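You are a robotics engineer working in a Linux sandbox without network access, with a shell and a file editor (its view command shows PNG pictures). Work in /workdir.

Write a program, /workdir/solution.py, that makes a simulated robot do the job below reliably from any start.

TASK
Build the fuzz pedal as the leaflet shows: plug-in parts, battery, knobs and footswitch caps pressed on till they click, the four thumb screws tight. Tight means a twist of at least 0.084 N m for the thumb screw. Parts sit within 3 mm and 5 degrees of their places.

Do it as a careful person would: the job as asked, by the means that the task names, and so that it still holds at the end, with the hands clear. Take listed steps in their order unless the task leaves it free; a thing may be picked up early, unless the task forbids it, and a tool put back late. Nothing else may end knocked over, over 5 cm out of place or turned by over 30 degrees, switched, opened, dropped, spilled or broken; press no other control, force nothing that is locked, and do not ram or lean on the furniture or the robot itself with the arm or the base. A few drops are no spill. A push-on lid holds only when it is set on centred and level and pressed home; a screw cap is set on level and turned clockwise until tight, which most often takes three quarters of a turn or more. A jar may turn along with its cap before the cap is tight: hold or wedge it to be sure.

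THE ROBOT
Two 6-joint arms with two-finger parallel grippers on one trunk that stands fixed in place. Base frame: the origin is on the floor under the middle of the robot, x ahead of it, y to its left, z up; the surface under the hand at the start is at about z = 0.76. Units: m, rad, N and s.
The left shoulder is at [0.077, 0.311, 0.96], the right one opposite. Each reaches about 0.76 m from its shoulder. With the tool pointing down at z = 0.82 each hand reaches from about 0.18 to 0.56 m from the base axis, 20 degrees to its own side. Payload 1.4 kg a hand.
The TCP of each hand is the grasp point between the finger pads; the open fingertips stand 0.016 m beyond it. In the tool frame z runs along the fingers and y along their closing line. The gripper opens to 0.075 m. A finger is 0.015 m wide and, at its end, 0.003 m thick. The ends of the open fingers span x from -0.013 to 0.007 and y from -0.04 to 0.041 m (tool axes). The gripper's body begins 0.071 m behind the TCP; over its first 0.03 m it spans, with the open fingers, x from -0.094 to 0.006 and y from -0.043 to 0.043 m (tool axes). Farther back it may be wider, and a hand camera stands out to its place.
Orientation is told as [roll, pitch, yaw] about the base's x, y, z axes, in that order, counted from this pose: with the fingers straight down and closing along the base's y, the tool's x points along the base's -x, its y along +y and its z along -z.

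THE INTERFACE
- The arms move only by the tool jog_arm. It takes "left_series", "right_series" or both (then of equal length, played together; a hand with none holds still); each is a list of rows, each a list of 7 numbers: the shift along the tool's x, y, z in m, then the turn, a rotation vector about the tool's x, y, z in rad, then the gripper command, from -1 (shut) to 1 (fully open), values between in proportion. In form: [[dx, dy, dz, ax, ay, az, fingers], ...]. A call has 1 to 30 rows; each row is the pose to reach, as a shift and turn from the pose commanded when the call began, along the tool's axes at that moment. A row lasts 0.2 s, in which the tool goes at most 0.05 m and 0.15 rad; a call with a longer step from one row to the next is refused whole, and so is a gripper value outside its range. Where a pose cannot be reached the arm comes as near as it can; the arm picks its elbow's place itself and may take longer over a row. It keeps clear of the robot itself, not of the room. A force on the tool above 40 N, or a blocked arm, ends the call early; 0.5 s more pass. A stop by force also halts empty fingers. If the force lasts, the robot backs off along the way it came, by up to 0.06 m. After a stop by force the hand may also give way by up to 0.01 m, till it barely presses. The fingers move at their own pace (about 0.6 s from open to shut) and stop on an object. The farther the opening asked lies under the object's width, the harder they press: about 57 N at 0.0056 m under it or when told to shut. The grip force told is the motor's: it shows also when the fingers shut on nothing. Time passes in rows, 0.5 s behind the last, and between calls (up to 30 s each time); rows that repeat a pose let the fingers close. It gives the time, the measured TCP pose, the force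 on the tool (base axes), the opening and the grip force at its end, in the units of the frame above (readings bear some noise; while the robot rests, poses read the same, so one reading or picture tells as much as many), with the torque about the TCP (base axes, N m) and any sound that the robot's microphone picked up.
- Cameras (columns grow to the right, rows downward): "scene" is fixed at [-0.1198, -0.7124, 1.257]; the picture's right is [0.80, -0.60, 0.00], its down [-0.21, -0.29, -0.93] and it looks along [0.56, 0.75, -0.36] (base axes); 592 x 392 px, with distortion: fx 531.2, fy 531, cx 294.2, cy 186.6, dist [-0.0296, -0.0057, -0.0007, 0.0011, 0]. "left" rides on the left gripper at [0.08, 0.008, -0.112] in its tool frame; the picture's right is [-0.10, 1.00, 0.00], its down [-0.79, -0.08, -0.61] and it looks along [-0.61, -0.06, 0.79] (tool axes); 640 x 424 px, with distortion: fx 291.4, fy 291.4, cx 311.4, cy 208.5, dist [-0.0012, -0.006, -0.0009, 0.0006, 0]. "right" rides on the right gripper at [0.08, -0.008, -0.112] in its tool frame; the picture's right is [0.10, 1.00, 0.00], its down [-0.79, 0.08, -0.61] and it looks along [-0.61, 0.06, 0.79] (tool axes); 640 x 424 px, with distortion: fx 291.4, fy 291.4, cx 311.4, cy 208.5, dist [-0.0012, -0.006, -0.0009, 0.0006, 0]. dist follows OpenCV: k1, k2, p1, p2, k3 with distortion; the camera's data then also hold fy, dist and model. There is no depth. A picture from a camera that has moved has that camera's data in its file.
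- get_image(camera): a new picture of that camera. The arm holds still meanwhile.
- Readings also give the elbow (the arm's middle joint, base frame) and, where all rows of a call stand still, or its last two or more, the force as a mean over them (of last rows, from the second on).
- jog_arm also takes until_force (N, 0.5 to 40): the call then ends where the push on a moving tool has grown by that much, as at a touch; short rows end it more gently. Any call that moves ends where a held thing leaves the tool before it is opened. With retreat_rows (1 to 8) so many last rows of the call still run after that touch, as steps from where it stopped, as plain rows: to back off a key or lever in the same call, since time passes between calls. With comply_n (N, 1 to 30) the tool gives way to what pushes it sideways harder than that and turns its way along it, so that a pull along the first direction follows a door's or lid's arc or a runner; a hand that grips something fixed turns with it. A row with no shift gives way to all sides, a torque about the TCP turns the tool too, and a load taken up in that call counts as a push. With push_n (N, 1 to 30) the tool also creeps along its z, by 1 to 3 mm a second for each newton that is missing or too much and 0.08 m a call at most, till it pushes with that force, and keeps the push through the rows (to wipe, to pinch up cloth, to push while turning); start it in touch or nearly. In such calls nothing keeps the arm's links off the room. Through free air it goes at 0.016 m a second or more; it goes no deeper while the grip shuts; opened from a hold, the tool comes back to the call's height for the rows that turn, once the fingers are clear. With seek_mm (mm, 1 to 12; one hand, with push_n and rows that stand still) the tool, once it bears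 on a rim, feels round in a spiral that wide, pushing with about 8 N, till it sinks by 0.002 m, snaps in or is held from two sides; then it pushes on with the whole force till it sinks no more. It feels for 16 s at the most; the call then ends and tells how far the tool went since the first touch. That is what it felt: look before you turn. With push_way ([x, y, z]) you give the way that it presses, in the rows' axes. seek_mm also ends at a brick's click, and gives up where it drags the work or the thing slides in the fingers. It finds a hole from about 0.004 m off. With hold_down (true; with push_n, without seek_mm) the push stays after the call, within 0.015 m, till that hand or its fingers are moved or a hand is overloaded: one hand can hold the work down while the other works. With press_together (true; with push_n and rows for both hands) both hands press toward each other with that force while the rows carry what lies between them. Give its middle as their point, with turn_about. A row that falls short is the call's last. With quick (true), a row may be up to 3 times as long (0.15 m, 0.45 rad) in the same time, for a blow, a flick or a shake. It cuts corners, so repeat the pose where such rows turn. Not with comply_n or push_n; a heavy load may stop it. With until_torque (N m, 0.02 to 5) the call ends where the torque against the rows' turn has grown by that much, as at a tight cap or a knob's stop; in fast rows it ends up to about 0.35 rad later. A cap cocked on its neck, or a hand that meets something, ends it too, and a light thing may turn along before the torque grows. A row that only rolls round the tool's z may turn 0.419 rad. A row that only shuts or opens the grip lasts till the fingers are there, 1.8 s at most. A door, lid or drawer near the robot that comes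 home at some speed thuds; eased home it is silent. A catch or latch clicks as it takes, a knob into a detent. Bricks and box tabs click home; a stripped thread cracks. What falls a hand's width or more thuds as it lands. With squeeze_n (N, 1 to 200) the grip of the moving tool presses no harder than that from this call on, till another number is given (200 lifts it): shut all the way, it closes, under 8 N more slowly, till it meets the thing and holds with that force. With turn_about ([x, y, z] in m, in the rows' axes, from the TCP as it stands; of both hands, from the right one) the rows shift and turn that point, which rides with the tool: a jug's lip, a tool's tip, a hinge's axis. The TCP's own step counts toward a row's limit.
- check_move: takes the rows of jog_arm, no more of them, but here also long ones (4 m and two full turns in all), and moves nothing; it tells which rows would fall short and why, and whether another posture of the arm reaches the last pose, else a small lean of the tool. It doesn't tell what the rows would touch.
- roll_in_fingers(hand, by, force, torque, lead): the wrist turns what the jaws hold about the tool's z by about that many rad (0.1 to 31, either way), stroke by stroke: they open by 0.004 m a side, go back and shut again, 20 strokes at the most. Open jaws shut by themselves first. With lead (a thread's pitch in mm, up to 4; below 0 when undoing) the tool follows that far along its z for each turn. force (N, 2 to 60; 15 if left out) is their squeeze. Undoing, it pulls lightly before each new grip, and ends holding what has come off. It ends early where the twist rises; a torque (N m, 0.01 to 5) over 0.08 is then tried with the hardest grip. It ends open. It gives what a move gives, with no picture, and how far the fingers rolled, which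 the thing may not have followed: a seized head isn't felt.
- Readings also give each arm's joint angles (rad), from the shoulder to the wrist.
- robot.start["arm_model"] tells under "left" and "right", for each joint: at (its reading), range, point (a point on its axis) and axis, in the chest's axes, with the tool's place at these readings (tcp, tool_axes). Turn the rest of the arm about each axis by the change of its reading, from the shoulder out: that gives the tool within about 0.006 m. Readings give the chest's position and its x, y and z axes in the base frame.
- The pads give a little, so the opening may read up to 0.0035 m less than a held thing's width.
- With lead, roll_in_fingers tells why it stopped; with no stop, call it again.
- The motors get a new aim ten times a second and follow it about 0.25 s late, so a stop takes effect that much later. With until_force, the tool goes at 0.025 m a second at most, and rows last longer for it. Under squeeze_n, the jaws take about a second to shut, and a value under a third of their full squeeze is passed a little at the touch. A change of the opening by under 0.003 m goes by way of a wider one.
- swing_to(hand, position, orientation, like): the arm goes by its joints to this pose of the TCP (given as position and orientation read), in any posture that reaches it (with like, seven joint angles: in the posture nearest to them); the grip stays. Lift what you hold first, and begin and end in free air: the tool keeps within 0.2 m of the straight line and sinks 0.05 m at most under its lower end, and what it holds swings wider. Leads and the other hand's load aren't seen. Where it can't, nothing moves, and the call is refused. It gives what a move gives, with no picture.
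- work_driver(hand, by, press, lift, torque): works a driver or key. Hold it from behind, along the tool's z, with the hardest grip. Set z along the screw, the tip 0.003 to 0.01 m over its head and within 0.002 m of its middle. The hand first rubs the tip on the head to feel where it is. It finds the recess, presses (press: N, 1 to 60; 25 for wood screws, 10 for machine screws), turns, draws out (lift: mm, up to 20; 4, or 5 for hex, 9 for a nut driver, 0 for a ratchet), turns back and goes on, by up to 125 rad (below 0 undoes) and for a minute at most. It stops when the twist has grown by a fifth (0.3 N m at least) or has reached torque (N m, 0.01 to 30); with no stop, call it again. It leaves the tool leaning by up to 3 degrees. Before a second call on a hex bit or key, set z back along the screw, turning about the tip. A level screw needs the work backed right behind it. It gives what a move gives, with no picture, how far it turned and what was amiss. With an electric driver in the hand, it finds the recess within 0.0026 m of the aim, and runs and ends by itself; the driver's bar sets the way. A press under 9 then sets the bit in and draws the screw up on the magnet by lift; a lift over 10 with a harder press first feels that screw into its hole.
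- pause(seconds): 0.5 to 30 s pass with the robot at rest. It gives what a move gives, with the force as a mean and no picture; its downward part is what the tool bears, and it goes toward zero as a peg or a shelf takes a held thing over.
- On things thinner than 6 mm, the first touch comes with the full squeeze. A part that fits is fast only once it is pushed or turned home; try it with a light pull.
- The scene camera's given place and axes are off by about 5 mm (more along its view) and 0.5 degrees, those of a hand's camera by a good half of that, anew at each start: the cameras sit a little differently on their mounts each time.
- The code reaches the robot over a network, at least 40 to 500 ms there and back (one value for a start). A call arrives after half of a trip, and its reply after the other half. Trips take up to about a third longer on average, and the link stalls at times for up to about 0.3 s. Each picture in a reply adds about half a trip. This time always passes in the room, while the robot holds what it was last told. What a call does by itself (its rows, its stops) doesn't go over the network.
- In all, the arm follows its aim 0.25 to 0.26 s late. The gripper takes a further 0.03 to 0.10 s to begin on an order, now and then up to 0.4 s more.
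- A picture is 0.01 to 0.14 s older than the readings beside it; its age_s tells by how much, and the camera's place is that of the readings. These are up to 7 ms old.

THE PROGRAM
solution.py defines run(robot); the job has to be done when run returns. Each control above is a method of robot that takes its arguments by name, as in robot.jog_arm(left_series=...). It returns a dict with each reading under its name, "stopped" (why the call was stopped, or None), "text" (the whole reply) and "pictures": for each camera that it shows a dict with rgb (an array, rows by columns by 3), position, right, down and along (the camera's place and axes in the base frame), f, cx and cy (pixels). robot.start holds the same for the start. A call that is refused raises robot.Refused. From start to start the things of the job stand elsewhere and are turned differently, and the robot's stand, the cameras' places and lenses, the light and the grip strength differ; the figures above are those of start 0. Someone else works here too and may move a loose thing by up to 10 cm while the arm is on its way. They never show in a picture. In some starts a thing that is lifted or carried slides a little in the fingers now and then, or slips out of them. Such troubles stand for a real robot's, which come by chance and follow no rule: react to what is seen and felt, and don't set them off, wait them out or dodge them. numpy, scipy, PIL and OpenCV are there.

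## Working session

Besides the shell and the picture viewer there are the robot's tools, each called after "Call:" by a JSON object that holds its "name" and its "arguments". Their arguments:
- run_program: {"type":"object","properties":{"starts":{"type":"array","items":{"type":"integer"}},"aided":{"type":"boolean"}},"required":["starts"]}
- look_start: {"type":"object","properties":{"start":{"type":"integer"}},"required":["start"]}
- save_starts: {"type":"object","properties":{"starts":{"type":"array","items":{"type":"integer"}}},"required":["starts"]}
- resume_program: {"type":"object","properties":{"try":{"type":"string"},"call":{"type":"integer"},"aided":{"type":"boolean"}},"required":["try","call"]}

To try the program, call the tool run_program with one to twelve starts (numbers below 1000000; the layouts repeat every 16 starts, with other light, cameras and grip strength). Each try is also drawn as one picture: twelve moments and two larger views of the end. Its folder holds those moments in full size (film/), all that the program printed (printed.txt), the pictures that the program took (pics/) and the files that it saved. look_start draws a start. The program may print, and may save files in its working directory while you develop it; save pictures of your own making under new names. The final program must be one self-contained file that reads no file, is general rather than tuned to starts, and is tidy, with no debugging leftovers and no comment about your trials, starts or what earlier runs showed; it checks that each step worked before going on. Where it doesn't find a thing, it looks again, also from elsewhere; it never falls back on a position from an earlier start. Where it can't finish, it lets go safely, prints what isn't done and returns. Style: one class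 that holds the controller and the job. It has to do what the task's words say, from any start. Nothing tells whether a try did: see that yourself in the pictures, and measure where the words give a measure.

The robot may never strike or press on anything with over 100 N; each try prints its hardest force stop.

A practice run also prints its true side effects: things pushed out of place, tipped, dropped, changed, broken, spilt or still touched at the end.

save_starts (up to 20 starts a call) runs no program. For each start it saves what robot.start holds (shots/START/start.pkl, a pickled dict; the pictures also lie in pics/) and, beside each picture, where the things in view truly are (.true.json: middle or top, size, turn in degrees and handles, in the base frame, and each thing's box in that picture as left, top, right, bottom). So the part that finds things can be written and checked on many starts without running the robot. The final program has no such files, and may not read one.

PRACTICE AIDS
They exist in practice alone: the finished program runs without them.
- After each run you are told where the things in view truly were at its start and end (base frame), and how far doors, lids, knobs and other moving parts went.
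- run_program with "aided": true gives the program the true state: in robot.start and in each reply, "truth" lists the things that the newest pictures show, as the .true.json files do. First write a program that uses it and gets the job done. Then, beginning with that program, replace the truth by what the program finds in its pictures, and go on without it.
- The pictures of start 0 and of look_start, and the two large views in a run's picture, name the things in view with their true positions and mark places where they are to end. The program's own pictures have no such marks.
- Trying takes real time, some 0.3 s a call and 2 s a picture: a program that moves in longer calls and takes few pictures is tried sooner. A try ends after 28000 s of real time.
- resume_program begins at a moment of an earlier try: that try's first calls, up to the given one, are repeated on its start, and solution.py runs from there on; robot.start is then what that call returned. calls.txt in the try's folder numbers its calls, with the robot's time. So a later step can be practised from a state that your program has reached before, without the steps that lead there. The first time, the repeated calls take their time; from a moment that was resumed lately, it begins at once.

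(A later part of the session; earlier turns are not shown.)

```bash
cd /workdir; cat src/d_belief.py src/e_find.py
```

```text
class Setback(Exception):
    """A step did not work out."""


class PedalBuilder:
    """Keeps one estimate of the arms' errors and of every thing's pose, and does the job with it."""

    def __init__(self, robot):
        self.robot = robot
        self.shapes = make_shapes()
        self.estimate, self.covariance = np.zeros(0), np.zeros((0, 0))
        self.things, self.views, self.hands = [], [], []
        self.left, self.right = self.add_hand("left"), self.add_hand("right")
        self.table = self.add("table")
        self.put(self.table, None, frame((0.45, 0, TABLE_HEIGHT)), doubt(0.01, 3, 0.08, 0.01))
        self.note(robot.start)

    # ------------------------------------------------------------ the estimate
    # A thing's pose is kept relative to its parent: the table, another thing or a hand.

    def new_slot(self, size):
        self.estimate = np.r_[self.estimate, np.zeros(size)]
        self.covariance = np.pad(self.covariance, (0, size))
        return slice(len(self.estimate) - size, len(self.estimate))

    def add(self, name):
        thing = Record(name=name, shape=self.shapes[name], slot=self.new_slot(6), parent=None, pose=None)
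        self.things.append(thing)
        return thing

    def add_hand(self, side):
        """A hand's share of the estimate: its joints' offsets, their slack and their sag under load."""
        start = self.robot.start
        arm, tool = make_arm(start, side), self.read_pose(start, side)
        hand = Record(name="hand", side=side, arm=arm, slot=self.new_slot(18), parent=None, command=tool,
                      joints=joints_for(arm, tool), trail=joints_for(arm, tool), opening=WIDEST,
                      lead=np.outer([-1, 1], JOINT_FRICTION + JOINT_PLAY),
                      mount=inverse(tool) @ make_view(start["pictures"][side]).read, held=None, adrift=False)
        self.estimate[hand.slot][12:] = JOINT_SAG
        self.covariance[hand.slot, hand.slot] = np.diag(np.square([*JOINT_OFFSET, *JOINT_SLACK, *JOINT_SAG_DOUBT]))
        self.hands.append(hand)
        self.refresh()
        hand.camera = self.add("camera")
        self.put(hand.camera, hand, hand.pose @ hand.mount, doubt(2.7, 2.7, 0.22, 0.22))
        return hand

    @staticmethod
    def read_pose(reply, side):
        return frame(reply[side + "_position"], Rotation.from_euler("xyz", reply[side + "_orientation"]).as_matrix() @ TOOL_DOWN)

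    def note(self, reply):
        for hand in self.hands:
            hand.width, hand.force = reply[hand.side + "_width"], np.array(reply[hand.side + "_ft_force"])
            hand.motors = [float(angle) for angle in reply[hand.side + "_joint angles"]]
            hand.shape = gripper_shape(round(hand.width / MM * 5) / 5)
            self.note_pose(hand, self.read_pose(reply, hand.side))

    def note_pose(self, hand, read):
        """Takes a new reading of the tool; what was known of the slack fades as the joints move."""
        hand.read = read
        joints = np.clip(hand.trail, *joints_for(hand.arm, read) + np.outer([-1, 1], JOINT_PLAY))
        moved = np.abs(joints - hand.joints)
        kept = np.exp(-moved / 0.15)
        offsets, slack = hand.slot.start + np.arange(12).reshape(2, 6)
        self.estimate[slack] *= kept
        self.covariance[slack] *= kept[:, None]
        self.covariance[:, slack] *= kept
        self.covariance[slack, slack] += (1 - kept ** 2) * JOINT_SLACK ** 2
        self.covariance[offsets, offsets] += moved * 0.0004 ** 2
        hand.joints = hand.trail = joints
        self.refresh()

    def joint_errors(self, hand, true):
        """How the hand's share of the estimate adds up to its joints' errors in this posture."""
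        return np.hstack([np.eye(6), np.eye(6), np.diag(gravity_loads(hand.arm, true))])

    def refresh(self):
        for hand in self.hands:
            share = self.estimate[hand.slot]
            hand.errors = self.joint_errors(hand, hand.joints + share[:6])
            hand.true = hand.joints + hand.errors @ share
            hand.pose = tool_pose(hand.arm, hand.true)

        def refresh_children(parent):
            for thing in self.things + self.views:
                if thing.parent is parent and thing.pose is not None:
                    thing.local = nudged(frame(thing.pivot), self.estimate[thing.slot]) @ shifted(thing.anchor, -thing.pivot)
                    thing.pose = thing.local if parent is None else parent.pose @ thing.local
                    refresh_children(thing)

        for root in (None, *self.hands):
            refresh_children(root)

    def dependence(self, thing, point):
        """How a frame that rides on the thing at this point depends on the estimate."""
        rows = np.zeros((6, len(self.estimate)))
        while thing is not None:
            if thing.name == "hand":
                rows[:, thing.slot] = arm_jacobian(thing.arm, thing.true, point) @ thing.errors
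            else:
                base = np.eye(4) if thing.parent is None else thing.parent.pose
                rows[:, thing.slot] = carried(point - apply(base, thing.pivot), base[:3, :3])
            thing = thing.parent
        return rows

    def relation(self, thing, other):
        return self.dependence(thing, thing.pose[:3, 3]) - self.dependence(other, thing.pose[:3, 3])

    def put(self, thing, parent, pose, covariance):
        """Sets a thing's pose afresh, known that well along its parent's axes."""
        self.estimate[thing.slot] = self.covariance[thing.slot] = self.covariance[:, thing.slot] = 0
        self.covariance[thing.slot, thing.slot] = covariance
        thing.parent, thing.pose = parent, pose
        thing.anchor = pose if parent is None else inverse(parent.pose) @ pose
        thing.pivot = thing.anchor[:3, 3]
        self.refresh()

    def attach(self, thing, parent, like=None):
        """Lets a thing ride on a new parent from where it is, or from where `like` is."""
        like = like or thing
        rows = carried(axes=np.eye(3) if parent is None else parent.pose[:3, :3]).T @ self.relation(like, parent)
        cross = rows @ self.covariance
        own = cross @ rows.T
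        self.put(thing, parent, like.pose, own)
        cross[:, thing.slot] = own
        self.covariance[thing.slot], self.covariance[:, thing.slot] = cross, cross.T

    def loosen(self, thing, covariance):
        lever = carried(thing.pivot - thing.local[:3, 3])
        self.covariance[thing.slot, thing.slot] += lever @ covariance @ lever.T

    def absorb(self, thing, other, relative, information, pull=np.zeros(6)):
        """Takes in that the thing has this pose relative to the other, known that well along the other's axes."""
        before = self.estimate.copy()
        for attempt in range(4):
            rows = carried(axes=other.pose[:3, :3]).T @ self.relation(thing, other)
            miss = step_between(inverse(other.pose) @ thing.pose, relative)
            cross = self.covariance @ rows.T
            gain = cross @ np.linalg.inv(np.eye(6) + information @ rows @ cross)
            after = before + gain @ (information @ (miss + rows @ (self.estimate - before)) + pull)
            change, self.estimate = np.abs(after - self.estimate).max(), after
            self.refresh()
            if change < 0.01:
                break
        self.covariance -= gain @ information @ cross.T
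        self.covariance = (self.covariance + self.covariance.T) / 2
        for hand in self.hands:
            offsets = hand.slot.start + np.arange(6)
            self.covariance[offsets, offsets] += np.square(0.05 * (self.estimate - before)[offsets]).sum()
        for each in self.things + self.views:
            if each.pose is not None:
                each.anchor, self.estimate[each.slot] = each.local, 0

    # ------------------------------------------------------------ seeing

    def known(self, *names):
        return [thing for thing in self.things if thing.pose is not None and thing.name in names]

    def others(self, *left_out):
        return [thing for thing in self.things if thing.pose is not None and thing.name not in ("table", "camera")
                and not any(thing is each for each in left_out)]

    def blockers(self, view, thing, point):
        """What may hide the thing, if it is near this point; the gripper stands as it did in the view."""
        found = [] if thing.name == "hand" else [(view.gripper, view.pose @ view.tool, 0.7 * MM)]
        sight = view.pose[:3, 3] - point
        for other in self.others(thing):
            away = apply(other.pose, other.shape.middle) - point
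            near = np.linalg.norm(away - sight * np.clip(away @ sight / (sight @ sight), 0, 1))
            if near < other.shape.reach + thing.shape.reach and (view is self.views[-1] or other.parent.name != "hand"):
                found.append((other.shape, other.pose, 0.0))
        return found

    def look(self, hand, *things):
        """Takes a picture and fits the fingers, the large things and the named ones to it."""
        view = make_view(self.robot.get_image(camera=hand.side)["pictures"][hand.side])
        self.note_pose(hand, view.read @ inverse(hand.mount))
        view.slot = self.views.pop(0).slot if len(self.views) >= VIEWS_KEPT else self.new_slot(6)
        view.hand, view.gripper, view.tints, view.fits = hand, hand.shape, {}, {}
        self.attach(view, None, like=hand.camera)
        self.views.append(view)
        if hand.held is None and hand.width > 10 * MM:
            self.measure(view, hand)
        view.tool = inverse(view.pose) @ hand.pose
        for thing in self.known(*LANDMARKS):
            if thing.parent.name != "hand" and not any(thing is each for each in things):
                if np.linalg.norm(thing.pose[:3, 3] - view.pose[:3, 3]) < 0.36 and self.spread(thing, view) < 8 * MM:
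                    self.measure(view, thing)
        return all([self.measure(view, thing) for thing in things])

    def spread(self, thing, other):
        """How poorly the thing's place is known relative to the other."""
        rows = self.relation(thing, other)[:3]
        return np.sqrt(np.trace(rows @ self.covariance @ rows.T) / 2)

    def measure(self, view, thing):
        """Fits the thing to the view's edges and, if they bear it out, takes the result in."""
        rows = self.relation(thing, view)
        covariance = rows @ self.covariance @ rows.T + doubt(0.15, 0.15, 0.08, 0.08)
        sights = [(view, self.blockers(view, thing, thing.pose[:3, 3]))]
        fit = match(sights, thing.shape, thing.pose, 1.5 * covariance)
        if fit.count < (40 if thing.name in LANDMARKS else 14):
            return False
        if fit.support < least_support(thing) + 0.13:
            wider = match(sights, thing.shape, thing.pose, 4 * covariance + doubt(2, 1.5, 0.5, 1))
            fit = wider if wider.merit > fit.merit + 0.07 * fit.count else fit
        step = step_between(thing.pose, fit.pose)
        fit.surprise = np.sqrt(step @ np.linalg.solve(covariance, step))
        view.fits[id(thing)] = fit
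        if fit.support < least_support(thing) + 0.1 * (fit.surprise > 4.5):
            return False
        if fit.surprise > 4.5:
            step = carried(axes=thing.parent.pose[:3, :3]).T @ step
            self.loosen(thing, np.outer(step, step) / 8)
        self.take_in(view, thing, fit)
        return True

    def take_in(self, view, thing, fit):
        """Takes in a fit, but trusts it no further than edges can be placed in a picture."""
        sight = apply(fit.pose, thing.shape.middle) - view.pose[:3, 3]
        pixel = np.linalg.norm(sight) / view.focal[0]
        floor = np.diag(np.repeat([0.15 * pixel, 0.4 * pixel / thing.shape.reach], 3) ** 2)
        floor[:3, :3] += np.outer(sight, sight) * ((0.2 * pixel / thing.shape.reach) ** 2 + 0.005 ** 2)
        damping = np.linalg.inv(np.eye(6) + fit.information @ floor)
        axes = carried(axes=view.pose[:3, :3])
        self.absorb(thing, view, inverse(view.pose) @ fit.pose, axes.T @ damping @ fit.information @ axes,
                    axes.T @ damping @ fit.pull)

    # ------------------------------------------------------------ finding

    def ground(self, points, thing=None):
        """The height of the table, tray, floor or plate that lies under each point."""
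        heights = np.full(len(points), self.table.pose[2, 3])
        for deck in self.known(*DECKS):
            if deck is not thing and deck.parent.name != "hand":
                top = deck.shape.corners[0].max(0)
                local = apply(inverse(deck.pose), np.c_[points[:, :2], heights * 0 + deck.pose[2, 3]])
                over = (np.abs(local[:, :2]) < top[:2] + MM).all(1)
                heights[over] = np.maximum(heights[over], deck.pose[2, 3] + top[2] - local[over, 2])
        return heights

    def free_tints(self, view, thing):
        """The thing's colours in the view, but for what the gripper and known things account for."""
        hidden = silhouette(view, view.gripper, view.pose @ view.tool, 4)
        tints = {}
        for colour in thing.shape.colours[:2 if thing.name == "battery" else 1]:
            tints[colour] = tint(view, colour) * ~hidden
            for other in self.others(thing):
                if colour in other.shape.colours:
                    tints[colour] *= ~silhouette(view, other.shape, other.pose, 2, colour)
        return Record(view=view, hidden=hidden, tints=tints)

    def spots(self, thing, pictures, middle, half, rise, count):
        """The places in an area where the views agree most on the thing's colour."""
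        xs, ys = (np.arange(-each, each, 2 * MM) + centre for centre, each in zip(middle, half))
        grid = np.stack(np.meshgrid(xs, ys, [0.0], indexing="ij"), -1)[:, :, 0]
        grid[..., 2] = self.ground(grid.reshape(-1, 3), thing).reshape(grid.shape[:2]) + rise
        votes, voters = np.zeros((2, *grid.shape[:2]), np.float32)
        for picture in pictures:
            pixels = project(picture.view, grid)
            voters += sample((~picture.hidden).astype(np.float32), pixels)
            votes += sample(sum(picture.tints.values()), pixels)
        size = thing.shape.reach / (2 * MM)
        votes = cv2.GaussianBlur(votes / (voters + 0.7), (0, 0), size / 4)
        peaks = (votes == cv2.dilate(votes, np.ones((int(size) // 2 * 2 + 1,) * 2))) & (votes > 0.04)
        return grid[peaks][np.argsort(-votes[peaks])[:count]]

    def rough_poses(self, thing, pictures, sights, spot, turns, slack, count):
        """The likeliest of the ways in which the thing may rest near the spot."""
        shape = thing.shape
        steps = np.array([(x, y, z, 0, 0, 0) for x, y in itertools.product(np.linspace(-slack, slack, 7), repeat=2)
                          for z in (0, 4 * MM)])
        coloured = [(colour, corners * 0.7 + corners.mean(0) * 0.3) for colour, corners in zip(shape.colours, shape.corners)
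                    if colour in pictures[0].tints]
        rated = []
        for rotation in turns:
            pose = frame(spot - rotation @ np.vstack([corners for _, corners in coloured]).mean(0), rotation)
            pose[2, 3] += self.ground(spot[None])[0] - apply(pose, shape.skin)[:, 2].min()
            scores = -steps[:, 2] / MM * 0.5
            for picture, (view, blockers) in zip(pictures, sights):
                marks = seen_marks(view, shape, pose, blockers)
                if len(marks.index) > 5:
                    blur = slack / 6 * view.focal[0] / np.linalg.norm(spot - view.pose[:3, 3])
                    scores = scores + (edge_agreement(marks, spot, steps, blur) - 0.2).sum(1)
                    for colour, corners in coloured:
                        pixels = project(view, apply(pose, corners) + steps[:, None, :3])
                        scores = scores + (sample(picture.tints[colour], pixels).mean(1) - 0.4) * len(marks.index) / 2
            rated.append((scores.max() + UPRIGHT_BONUS * (rotation[2, 2] > 0.99), nudged(pose, steps[scores.argmax()])))
        return [pose for _, pose in sorted(rated, key=lambda pair: -pair[0])[:count]]

    @staticmethod
    def colour_merit(thing, pose, pictures):
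        """How well the pose covers the thing's colours and nothing else, and the share that has them."""
        merit, area, tinted = 0.0, 1e-6, 0.0
        for picture in pictures:
            scale = picture.view.focal[0] / np.linalg.norm(pose[:3, 3] - picture.view.pose[:3, 3]) * thing.shape.reach
            for colour, sureness in picture.tints.items():
                covered = sureness[silhouette(picture.view, thing.shape, pose, 0, colour) & ~picture.hidden]
                merit += (covered - 0.35).sum() / scale ** 2 * len(thing.shape.points) / 3
                area, tinted = area + len(covered), tinted + covered.sum()
        return merit, tinted / area

    def candidates(self, thing, views, middle, half, rise=7 * MM):
        """Poses in the area at which the views show the thing, the best first."""
        pictures = [self.free_tints(view, thing) for view in views]
        found = []
        for spot in self.spots(thing, pictures, middle, half, rise, 9 if thing.name in ("transistor", "chip") else 4):
            near = [picture for picture in pictures if inside(picture.view, project(picture.view, spot), 12)]
            near = sorted(near, key=lambda picture: np.linalg.norm(spot - picture.view.pose[:3, 3])
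                          + picture.hidden[tuple(project(picture.view, spot).astype(int)[::-1])])[:4]
            if not near:
                continue
            sights = [(picture.view, self.blockers(picture.view, thing, spot)) for picture in near]
            slack = 9 * MM if thing.shape.reach > 20 * MM else 4.5 * MM
            for pose in self.rough_poses(thing, near, sights, spot, resting_turns(thing.name), slack, 3):
                flat = abs(pose[2, 3] - self.ground(spot[None])[0]) < MM and tilt_of(pose) < DEG
                doubts = [doubt(1.5, 2, 10, 9)] + [doubt(1.5, 0.4, 0.7, 8)] * int(flat)
                for index, covariance in enumerate(doubts):
                    fit = match(sights, thing.shape, pose, covariance)
                    merit, fit.tinted = self.colour_merit(thing, fit.pose, near)
                    fit.merit += merit + UPRIGHT_BONUS * (index + (tilt_of(fit.pose) < 25 * DEG))
                    fit.merit /= np.sqrt(len(near))
                    fit.doubt = covariance
                    if fit.count > 14 and not self.overlaps(thing, fit.pose):
                        found.append(fit)
        return sorted(found, key=lambda fit: -fit.merit)

    def overlaps(self, thing, pose):
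        return any(np.linalg.norm(apply(pose, thing.shape.middle) - apply(other.pose, other.shape.middle)) < 7 * MM
                   for other in self.others(thing) if other.name not in DECKS)

    def find_outline(self, thing, view, middle, half, yaws):
        """Finds one of the large things, which all lie level, by its outline."""
        level = frame((*middle, self.table.pose[2, 3] + DECKS[thing.name]))
        rows = self.dependence(view, level[:3, 3]) - self.dependence(self.table, level[:3, 3])
        spreads = np.sqrt(np.diag(rows @ self.covariance @ rows.T))
        plate = thing.shape.colours[0] is not None
        rough = spreads[2] > 4 * MM
        xs, ys = (np.arange(-each, each + MM, 5 * MM) for each in half)
        steps = np.array([(x, y, z, 0, 0, 0) for x in xs for y in ys for z in ((-0.025, 0, 0.025) if rough else (0,))])
        picture = self.free_tints(view, thing) if plate else None
        rated = []
        for yaw in yaws:
            pose = level @ frame(rotation=about_z(yaw))
            marks = seen_marks(view, thing.shape, pose, [], bold=True, margin=-200)
            if len(marks.index):
                scores = edge_agreement(marks, pose[:3, 3], steps, 6 if rough else 3).sum(1)
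                for share, worth in ((0.85, 1), (1.2, -1)) * plate:
                    pixels = project(view, apply(pose, thing.shape.points[marks.index[::3]] * share) + steps[:, None, :3])
                    scores += sample(sum(picture.tints.values()), pixels).sum(1) * worth * 2
                rated += [(scores[index], nudged(pose, steps[index])) for index in np.argsort(-scores)[:2]]
        covariance = doubt(4, spreads[2] / MM * 0.7 + 0.7 + 3 * plate, spreads[3:5].max() / DEG + 0.2 + plate, 3.5)
        fits = [match([(view, self.blockers(view, thing, pose[:3, 3]))], thing.shape, pose, covariance)
                for _, pose in sorted(rated, key=lambda pair: -pair[0])[:10 if plate else 5]]
        fit = max(fits, key=lambda each: each.merit, default=None)
        if fit is None or fit.count < 60 or fit.support < least_support(thing) + 0.03:
            return False
        self.put(thing, self.table, frame((*fit.pose[:2, 3], level[2, 3]), about_z(yaw_of(fit.pose))),
                 doubt(100, 0.7, 0.2, 20) if plate else doubt(100, 0.3, 0.05, 20))
        if thing.name not in LANDMARKS:
            fit.information, fit.pull = fit.information / 20, fit.pull / 20
        self.take_in(view, thing, fit)
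        view.fits[id(thing)] = fit
        return True
```

```bash
cd /workdir; cat src/f_move.py; cat dev/runner.py dev/x1.py dev/t9.py dev/truth.py dev/vis.py dev/ed.py dev/build.py dev/t3.py dev/c1.py
```

```text
    # ------------------------------------------------------------ moving
    # Goals are true poses of the tool. Each motor is sent past its goal by a lead, which its friction eats up.

    def reading_at(self, hand, pose):
        true = joints_for(hand.arm, pose)
        return true - self.joint_errors(hand, true) @ self.estimate[hand.slot]

    def jog(self, hand, commands, opening=None, **options):
        """Sends the motors through these poses, as they read them, and gives the last reply."""
        hand.opening = hand.opening if opening is None else opening
        grip = float(np.clip(2 * hand.opening / WIDEST - 1, -1, 1))
        poses = []
        for start, end in zip([hand.command, *commands], commands):
            step = step_between(start, end)
            count = int(max(np.linalg.norm(step[:3]) / 0.048, np.linalg.norm(step[3:]) / 0.145)) + 1
            poses += list(nudged(start, np.outer(np.arange(1, count + 1) / count, step)))
        while poses:
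            chunk, poses = poses[:30], poses[30:]
            rows = [[*step_between(np.eye(4), inverse(hand.command) @ pose).tolist(), grip] for pose in chunk]
            reply = self.robot.jog_arm(**{hand.side + "_series": rows}, **options)
            self.note(reply)
            hand.command = chunk[-1]
            if reply["stopped"] or "push_n" in options:
                hand.adrift = True
                break
        return reply

    def follow(self, hand, readings, opening=None, least=LEAST_JOINT_STEP, free=True, **options):
        """Leads the joints through these readings; after a move in free air it learns the lead that they needed."""
        commands, here, ways, run = [], hand.joints, np.zeros(6, int), np.zeros(6)
        for reading in readings:
            step = np.where(np.abs(reading - here) > least, reading - here, 0)
            run = np.where(run * step < 0, 0, run) + step
            here, ways = here + step, np.sign(run).astype(int)
            lead = np.choose(ways + 1, [hand.lead[0], hand.lead.mean(0), hand.lead[1]])
            commands.append(tool_pose(hand.arm, here + lead))
        hand.trail = np.where(ways, here - run, hand.joints)
        reply = self.jog(hand, commands + commands[-1:], opening, **options)
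        if free and not hand.adrift:
            for joint in np.nonzero(np.abs(run) > 3 * LEAST_JOINT_STEP)[0]:
                surplus = np.clip(hand.joints[joint] - here[joint], -JOINT_FRICTION[joint], JOINT_FRICTION[joint])
                hand.lead[(ways[joint] + 1) // 2, joint] -= 0.3 * surplus
        return reply

    def glide(self, hand, goal, opening=None, pace=0.012, **options):
        """Takes the tool straight to the goal, by that much a row."""
        step = step_between(hand.pose, goal)
        count = int(max(np.linalg.norm(step[:3]) / pace, np.linalg.norm(step[3:]) / (5 * pace))) + 1
        poses = nudged(hand.pose, np.outer(np.arange(1, count + 1) / count, step))
        return self.follow(hand, [self.reading_at(hand, pose) for pose in poses], opening, **options)

    def settle(self, hand, goal, tolerance, point=None):
        """Brings a point that rides on the tool to where the goal has it, moving as few joints as will do."""
        choices = np.array(list(itertools.product((0.0, 1.0), repeat=6)))
        for attempt in range(7):
            spot = apply(hand.pose, (0, 0, 0) if point is None else point)
            miss = carried(spot - hand.pose[:3, 3]) @ step_between(hand.pose, goal) / tolerance
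            rates = arm_jacobian(hand.arm, hand.true, spot) / tolerance[:, None] * choices[:, None]
            steps = np.linalg.pinv(rates, 1e-3) @ miss
            costs = (np.square(miss - (rates @ steps[..., None])[..., 0]).sum(1)
                     + np.square(rates * LEAST_JOINT_STEP).sum(axis=(1, 2)))
            if np.abs(miss).max() < 1:
                return True
            step = steps[1:][costs[1:].argmin()]
            self.follow(hand, [hand.joints + step], least=1e-5)
        return False

    def bodies(self, hand, pose):
        """The shapes that move with the hand, each with its pose when the tool has this one."""
        riders = [thing for thing in self.things if thing.pose is not None and thing.parent is hand]
        return [(hand.shape, pose)] + [(thing.shape, pose @ thing.local) for thing in riders]

    def lowest(self, hand, pose):
        return min(apply(place, np.vstack(shape.corners))[:, 2].min() for shape, place in self.bodies(hand, pose))

    def raised(self, hand, pose):
        """The pose lifted over everything on the table, and drawn in as far as the arm's reach asks."""
        pose = shifted(pose, UP * max(self.table.pose[2, 3] + HEADROOM - self.lowest(hand, pose), 0))
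        while joints_for(hand.arm, pose)[2] < 0.35:
            pose = shifted(pose, unit((hand.arm.base - pose[:3, 3]) * [1, 1, 0]) * 3 * MM)
        return pose

    def travel(self, hand, goal, opening=None):
        """Takes the tool to the goal by way of free air, once the other hand is out of the way."""
        other = self.right if hand is self.left else self.left
        self.park(other)
        self.fly(hand, goal, opening)

    def fly(self, hand, goal, opening=None):
        if hand.adrift:
            self.regain(hand)
        start, end = (joints_for(hand.arm, self.raised(hand, pose)) for pose in (hand.pose, goal))
        span = np.linalg.norm(step_between(hand.pose, goal)[:3]) / 0.035
        shares = np.linspace(0, 1, int(max(span, np.abs(end - start).max() / 0.12)) + 2)
        poses = [self.raised(hand, tool_pose(hand.arm, start + (end - start) * share)) for share in shares]
        lift, descent = step_between(hand.pose, poses[0]), step_between(goal, poses[-1])
        poses = [nudged(hand.pose, lift * share) for share in (0.15, 0.5)[:2 * (lift[2] > 5 * MM)]] + poses
        poses += [nudged(goal, descent * share) for share in (0.6, 0.3, 0.1)[:3 * (descent[2] > 5 * MM)]] + [goal]
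        reply = self.follow(hand, [self.reading_at(hand, pose) for pose in poses], opening)
        if reply["stopped"]:
            raise Setback(f"the {hand.side} arm was stopped on its way: {reply['stopped']}")

    def regain(self, hand):
        """After a call that moved the tool by itself: lifts it and tells the motors afresh where it is to be."""
        hand.command = hand.read
        self.jog(hand, [shifted(hand.command, UP * height) for height in (0.01, 0.025)])
        read = hand.read
        angles = Rotation.from_matrix(read[:3, :3] @ TOOL_DOWN).as_euler("xyz")
        self.note(self.robot.swing_to(hand=hand.side, position=read[:3, 3].tolist(), orientation=angles.tolist(), like=hand.motors))
        hand.command, hand.adrift = read, False

    def park(self, hand):
        rest = frame(hand.arm.base + (0.24, np.sign(hand.arm.base[1]) * 0.1, 0), TOOL_DOWN)
        if np.linalg.norm(rest[:3, 3] - hand.pose[:3, 3]) > 0.1:
            self.fly(hand, rest)

    def viewpoint(self, hand, point, bearing=0.0, distance=0.16, lean=0.0):
        """A pose in free air from which the camera sees the point between the fingers, turned by the bearing."""
        azimuth = np.arctan2(*(point - hand.arm.base)[1::-1])
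        for lean in np.arange(lean, 46 * DEG, 2 * DEG):
            rotation = leaning(azimuth, lean) @ about_z(-bearing)
            sight = rotation @ SIGHT_LINE
            pose = frame(point - sight * distance - rotation @ hand.mount[:3, 3], rotation)
            pose = shifted(pose, sight * max(self.table.pose[2, 3] + HEADROOM - self.lowest(hand, pose), 0) / sight[2])
            if joint_room(hand.arm, joints_for(hand.arm, pose)) > 0.06:
                return pose
        return self.raised(hand, pose)
"""dev harness: logs every call, saves overlays, checkpoints; solution.py = few lines that call main(robot, experiment)."""
import sys,os,pickle,time,traceback,shutil
os.environ.setdefault('OMP_NUM_THREADS','1'); os.environ.setdefault('OPENBLAS_NUM_THREADS','1')
sys.path.insert(0,'/workdir/dev')
from vis import *
cv2.setNumThreads(1)
class Logged:
    def __init__(s,robot,n0=0):
        s._r=robot; s.start=robot.start; s.Refused=robot.Refused; s.n=n0; s.f=open('calls.pkl','wb'); s.last=robot.start; s.truth={}
        pickle.dump(('start',{},pack(robot.start)),s.f); s.f.flush()
    def __getattr__(s,name):
        fn=getattr(s._r,name)
        def call(**kw):
            try: r=fn(**kw)
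            except s.Refused as e:
                pickle.dump((name,kw,str(e)),s.f); s.f.flush(); s.n+=1; raise
            s.n+=1; pickle.dump((name,kw,pack(r)),s.f); s.f.flush()
            if 'clock' in r: s.last=r
            return r
        return call
def pack(r):
    r=dict(r); r['pictures']={k:{**p,'rgb':cv2.imencode('.png',p['rgb'],[cv2.IMWRITE_PNG_COMPRESSION,1])[1]} for k,p in (r.get('pictures') or {}).items()}; return r
def unpack(r):
    if isinstance(r,str): return r
    r=dict(r); r['pictures']={k:{**p,'rgb':cv2.imdecode(p['rgb'],1)} for k,p in r['pictures'].items()}; return r
def read_calls(d):
    out=[]
    with open(d+'/calls.pkl','rb') as f:
        while True:
            try: out.append(pickle.load(f))
            except (EOFError,pickle.UnpicklingError): return out
class Done(BaseException): pass
class Replay:
    class Refused(Exception): pass
    def __init__(s,d):
        s.calls=read_calls(d); s.start=unpack(s.calls[0][2]); s.n=0; s.last=s.start
    def __getattr__(s,name):
        def call(**kw):
            s.n+=1
            if s.n>=len(s.calls): raise Done('end of log')
            nm,k,r=s.calls[s.n]
            if nm!=name: raise Done(f'diverged at {s.n}: {name} instead of {nm}')
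            if isinstance(r,str): raise s.Refused(r)
            r=unpack(r)
            if 'clock' in r: s.last=r
            return r
        return call
def extra_text(r):
    import re
    keep=[l for l in r['text'].split('\n') if not re.match(r'(clock|(left|right)_(position|orientation|ft_|width|gripper_f|joint|elbow)|chest|(left|right) joints allow|truth)',l)]
    return ' | '.join(keep)[:600]
def survey(b,h,hook=None):
    if not hasattr(b,'T'): b.T={n:b.add(n) for n in DECKS}
    T=b.T; s=1 if h is b.left else -1; n,n2=('board','parts tray') if s>0 else ('panel','panel tray')
    b.travel(h,frame((0.45,0.2*s,0.955),TOOL_DOWN)); b.look(h); first=b.views[-1]
    ok=b.find_outline(T[n],first,(0.58,0.2*s),(0.1,0.1),np.arange(0,360,7.5)*DEG)
    mid=T[n].pose[:3,3]-((0.055,0,0.012) if s>0 else (0.042,0,0.015))
    for (x,y),bear,dist in (((-0.03,0),0,0.22),((-0.05,0.045),-30,0.17),((0.04,0.045),-25,0.17),((0.05,0),0,0.18),((0.04,-0.045),35,0.17),((-0.05,-0.045),40,0.17),((-0.06,0),0,0.17)):
        b.travel(h,b.viewpoint(h,mid+(x,y,0),bear*DEG,dist)); b.look(h)
    ok2=b.find_outline(T[n2],first,mid[:2],(0.05,0.05),np.arange(-12,13,3)*DEG)
    if hook: hook(b,h)
    b.travel(h,b.viewpoint(h,np.array([0.57,-0.02,0.77]),0,0.22)); b.look(h)
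    if T['enclosure'].pose is None: ok3=b.find_outline(T['enclosure'],b.views[-1],(0.55,-0.02),(0.1,0.08),np.arange(-12,13,4)*DEG)
    else: ok3=b.measure(b.views[-1],T['enclosure']) or print('no lock')
    b.travel(h,b.viewpoint(h,T['enclosure'].pose[:3,3]+(0,0,0.01),40*s*DEG,0.18)); b.look(h)
    if not(ok and ok2 and ok3): print('SURVEY',h.side,ok,ok2,ok3)
from runner import *
def experiment(b,hook=None):
    for h in b.hands: survey(b,h,hook)
def run(robot):
    experiment(PedalBuilder(Logged(robot)))
from runner import *
from truth import truth
KIT={'left':['battery','relay','capacitor','capacitor','chip','transistor','transistor'],'right':['cap','cap','knob','knob','knob','screw','screw','screw','screw']}
def aligned(b,S,side):
    T=truth(S); n='board' if side=='left' else 'panel'; t=[t for t in T if t['name']==n][0]; P=b.T[n].pose
    ref=frame((*t['centre'][:2],0.786),about_z((t['yaw']+90)*DEG)); mine=frame((*P[:2,3],b.T['parts tray' if side=='left' else 'panel tray'].pose[2,3] if b.T['parts tray' if side=='left' else 'panel tray'].pose is not None else P[2,3]-0.012),about_z(yaw_of(P)))
    A=mine@inverse(ref)
    return [dict(t,centre=apply(A,t['centre']),yaw=t['yaw']+90+yaw_of(A)/DEG) for t in T]
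def centre(t,pose=None):
    p=apply(t.pose if pose is None else pose,t.shape.skin); return (p.min(0)+p.max(0))/2
def test(S,side,names=None,verbose=False):
    b=pickle.load(open(f'/workdir/cache/{S}{side}.pkl','rb')); b.shapes=make_shapes(); T=aligned(b,S,side); tray=b.T['parts tray' if side=='left' else 'panel tray']; out=[]; ims=[]
    for n in KIT[side]:
        t=b.add(n); t0=time.time()
        if names and n not in names:
            continue
        c=b.candidates(t,b.views,tray.pose[:2,3],(0.115,0.105))
        if not c: out.append(f'{n} NONE'); continue
        f=c[0]; b.put(t,b.table,f.pose,f.doubt)
        u=min([u for u in T if u['name']==n],key=lambda u:np.linalg.norm(u['centre']-centre(t)),default=None)
        e=(centre(t)-u['centre'])*1000 if u else np.full(3,99)
        rival=next((g for g in c if np.linalg.norm(centre(t,g.pose)-centre(t))>0.012 and not any(x['name']==n and np.linalg.norm(x['centre']-centre(t,g.pose))<0.008 for x in T)),None)
        dt=tilt_of(f.pose)/DEG-(u['tilt'] if u else 0)
        dy=wrap(yaw_of(f.pose)/DEG-u['yaw'],360 if n=='battery' else 180) if u and n in('battery','relay','chip') and u['tilt']<30 else 0
        bad=np.linalg.norm(e)>2.5 or abs(dt)>10 or abs(dy)>6
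        s=f"{n[:4]} m{f.merit:.0f} s{f.support*100:.0f} t{f.tinted*100:.0f} r{rival.merit if rival else 0:.0f}"+(f" BAD {e.round(0)} tilt {tilt_of(f.pose)/DEG:.0f}/{u['tilt'] if u else 0} dy {dy:.0f}" if bad else '')+(f' {time.time()-t0:.1f}s' if verbose else '')
        out.append(s)
        if bad or verbose:
            v=sorted(b.views,key=lambda v:-len(seen_marks(v,t.shape,t.pose,b.blockers(v,t,t.pose[:3,3])).index)/np.linalg.norm(v.pose[:3,3]-t.pose[:3,3]))
            for vv in v[:2]:
                im=overlay(b,vv,[t],scale=4,box='auto',pad=10,gam=0.6); cv2.putText(im,f'{S}{n[:4]}',(2,12),0,0.5,(255,255,255)); ims.append(im)
    print(S,' | '.join(out),flush=True); return ims
if __name__=='__main__':
    side=sys.argv[1]; args=sys.argv[2:]; names=[a for a in args if a.isalpha() and a!='v']
    from multiprocessing import Pool
    Ss=[int(a) for a in args if a.isdigit()] or range(16)
    with Pool(2) as p: ims=sum(p.starmap(test,[(S,side,names,'v' in args) for S in Ss],1),[])
    if ims: tile(ims[:48],8)
import json,glob,numpy as np
NAME={'circuit board':'board','pedal face panel':'panel','amplifier chip':'chip','pedal battery':'battery','thumb screw':'screw','pedal knob':'knob','footswitch cap':'cap'}
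def truth(S):
    out=[]
    for f in glob.glob(f'/workdir/shots/{S}/pics/*.true.json'):
        for t in json.load(open(f))['things']:
            t['name']=NAME.get(t['name'],t['name'])
            if not any(u['name']==t['name'] and u['centre']==t['centre'] for u in out): out.append(t)
    for t in out:
        if S==10 and t['centre'][:2]==[0.504,0.15]: t.update(centre=[0.507,0.115,0.791],tilt=90)
        if S==13 and t['name']=='chip': t.update(centre=[0.549,0.111,0.791])
    return out
import sys,pickle,time
sys.path.insert(0,'/workdir/dev')
import build
if 'prog' not in sys.modules: build.load()
from prog import *
import prog
np.set_printoptions(linewidth=200,suppress=True,precision=2)
def overlay(b,v,things=None,scale=2,box=None,gam=0.8,extra=(),pad=12):
    things=b.others() if things is None else things
    ms=[seen_marks(v,t.shape,t.pose,b.blockers(v,t,t.pose[:3,3])) for t in things if t.pose is not None]
    ms+=[seen_marks(v,s,p,[]) for s,p in extra]
    if box=='auto':
        px=np.vstack([m.pixels for m in ms]); box=np.r_[np.maximum(px.min(0)-pad,0),np.minimum(px.max(0)+pad,v.size)].astype(int) if len(px) else None
    if box is None: box=(0,0,*v.size)
    ms.append(seen_marks(v,v.gripper,v.pose@v.tool,[]))
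    x0,y0,x1,y1=[int(max(0,c)) for c in box]
    im=(255*(np.clip(v.rgb[y0:y1,x0:x1,::-1],0,255)/255)**gam).astype(np.uint8); im=cv2.resize(im,None,fx=scale,fy=scale,interpolation=cv2.INTER_CUBIC)
    for m in ms:
      for p,n in zip(m.pixels,m.normals):
        c=(p-(x0,y0)+0.5)*scale-0.5; t=n[::-1]*[1,-1]*(1.5 if scale>1.5 else 0.5)
        cv2.line(im,tuple(((c-t)*16).astype(int)),tuple(((c+t)*16).astype(int)),(0,255,255),1,cv2.LINE_AA,4)
    return im[::-1,::-1].copy()
def tile(ims,cols,out='/workdir/v/a.png'):
    rows=[]
    for i in range(0,len(ims),cols):
        r=ims[i:i+cols];H=max(x.shape[0] for x in r); rows.append(np.hstack([np.pad(x,((0,H-x.shape[0]),(0,2),(0,0))) for x in r]))
    W=max(r.shape[1] for r in rows); cv2.imwrite(out,np.vstack([np.pad(r,((0,2),(0,W-r.shape[1]),(0,0))) for r in rows]))
def ps(T): return f'{T[:3,3]*1000} yaw {yaw_of(T)/DEG:.1f} tilt {tilt_of(T)/DEG:.1f}'
def scatter(x,y,c=None,title='',size=(380,300)):
    im=np.full((size[1],size[0],3),255,np.uint8); x=np.array(x,float);y=np.array(y,float); c=np.zeros(len(x)) if c is None else np.array(c,float)
    X=(x-x.min())/(np.ptp(x)+1e-9)*(size[0]-20)+10; Y=size[1]-12-(y-y.min())/(np.ptp(y)+1e-9)*(size[1]-36); cc=(c-c.min())/(np.ptp(c)+1e-9)
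    if y.min()<0<y.max(): y0=int(size[1]-12+y.min()/np.ptp(y)*(size[1]-36)); cv2.line(im,(0,y0),(size[0],y0),(200,200,200))
    for a,b_,k in zip(X,Y,cc): cv2.circle(im,(int(a),int(b_)),2,(255*(1-k),0,255*k),-1)
    cv2.putText(im,f'{title} x {x.min():.3g}..{x.max():.3g} y {y.min():.3g}..{y.max():.3g}',(2,12),0,0.42,(0,0,0),1,cv2.LINE_AA); return im
def sub(p,*pairs):
    p=p if '/' in p else '/workdir/src/'+p+'.py'; s=open(p).read()
    for a,b in zip(pairs[::2],pairs[1::2]):
        assert s.count(a)==1,(s.count(a),a); s=s.replace(a,b)
    open(p,'w').write(s)
def cut(p,start,end,new):
    p=p if '/' in p else '/workdir/src/'+p+'.py'; s=open(p).read()
    assert s.count(start)==1,(s.count(start),start); i=s.index(start); j=s.index(end,i+1) if end else len(s)
    open(p,'w').write(s[:i]+new+s[j:])
import glob,os,sys,types
ORDER=['a_geom','b_sight','c_const','c_kit','d_belief','e_find','f_move','g_handle','h_job']
def text(): return ''.join(open(f'/workdir/src/{n}.py').read() for n in ORDER if os.path.exists(f'/workdir/src/{n}.py'))
def load():
    m=types.ModuleType('prog'); sys.modules['prog']=m
    for_tb=f'/tmp/prog_{os.getpid()}.py'; t=text(); open(for_tb,'w').write(t)
    exec(compile(t,for_tb,'exec'),m.__dict__); return m
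if __name__=='__main__': open('/workdir/solution.py','w').write(text())
from runner import *
import x1
def replay(d,exp=x1.experiment,hook=None):
    r=Replay(d); b=PedalBuilder(r); b.log=[]
    look=b.look
    def spy(h,*t):
        ok=look(h,*t); v=b.views[-1]
        b.log.append({x.name:f'{f.support*100:.0f}/{getattr(f,"surprise",0):.1f}' for x in b.things for f in [v.fits.get(id(x))] if f and f.count>30})
        if hook: hook(b,v)
        return ok
    b.look=spy
    try: exp(b)
    except Done as e: print(e)
    return b
if __name__=='__main__':
  ims=[]
  for S in sys.argv[1:]:
    def hook(b,v):
        if len(b.log) in(8,18,20): ims.append(overlay(b,v,scale=0.8))
    b=replay(f'/workdir/runs/008_start{S}',hook=hook)
    print(*[ps(t.pose) for t in b.T.values()],sep='\n')
    for n in LANDMARKS: print(n,*[l[n] for l in b.log if n in l])
  tile(ims,3)
from runner import *
import x1,t3,glob
def freeze(b,path):
    r=b.robot; b.robot=None; keep={k:b.__dict__.pop(k) for k in list(b.__dict__) if callable(b.__dict__[k])}
    for v in b.views: v.fields={0:v.fields[0]}; v.tints={}
    pickle.dump(b,open(path,'wb')); b.robot=r; b.__dict__.update(keep)
if __name__=='__main__':
  for S in map(int,sys.argv[1:]):
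    d=glob.glob(f'/workdir/runs/00[89]_start{S}')[0]
    b=t3.replay(d,lambda b:x1.experiment(b,lambda b,h:freeze(b,f'/workdir/cache/{S}{h.side}.pkl')))
    print(S,*[n+' '+' '.join(l[n] for l in b.log if n in l) for n in LANDMARKS],sep=' | ')
```

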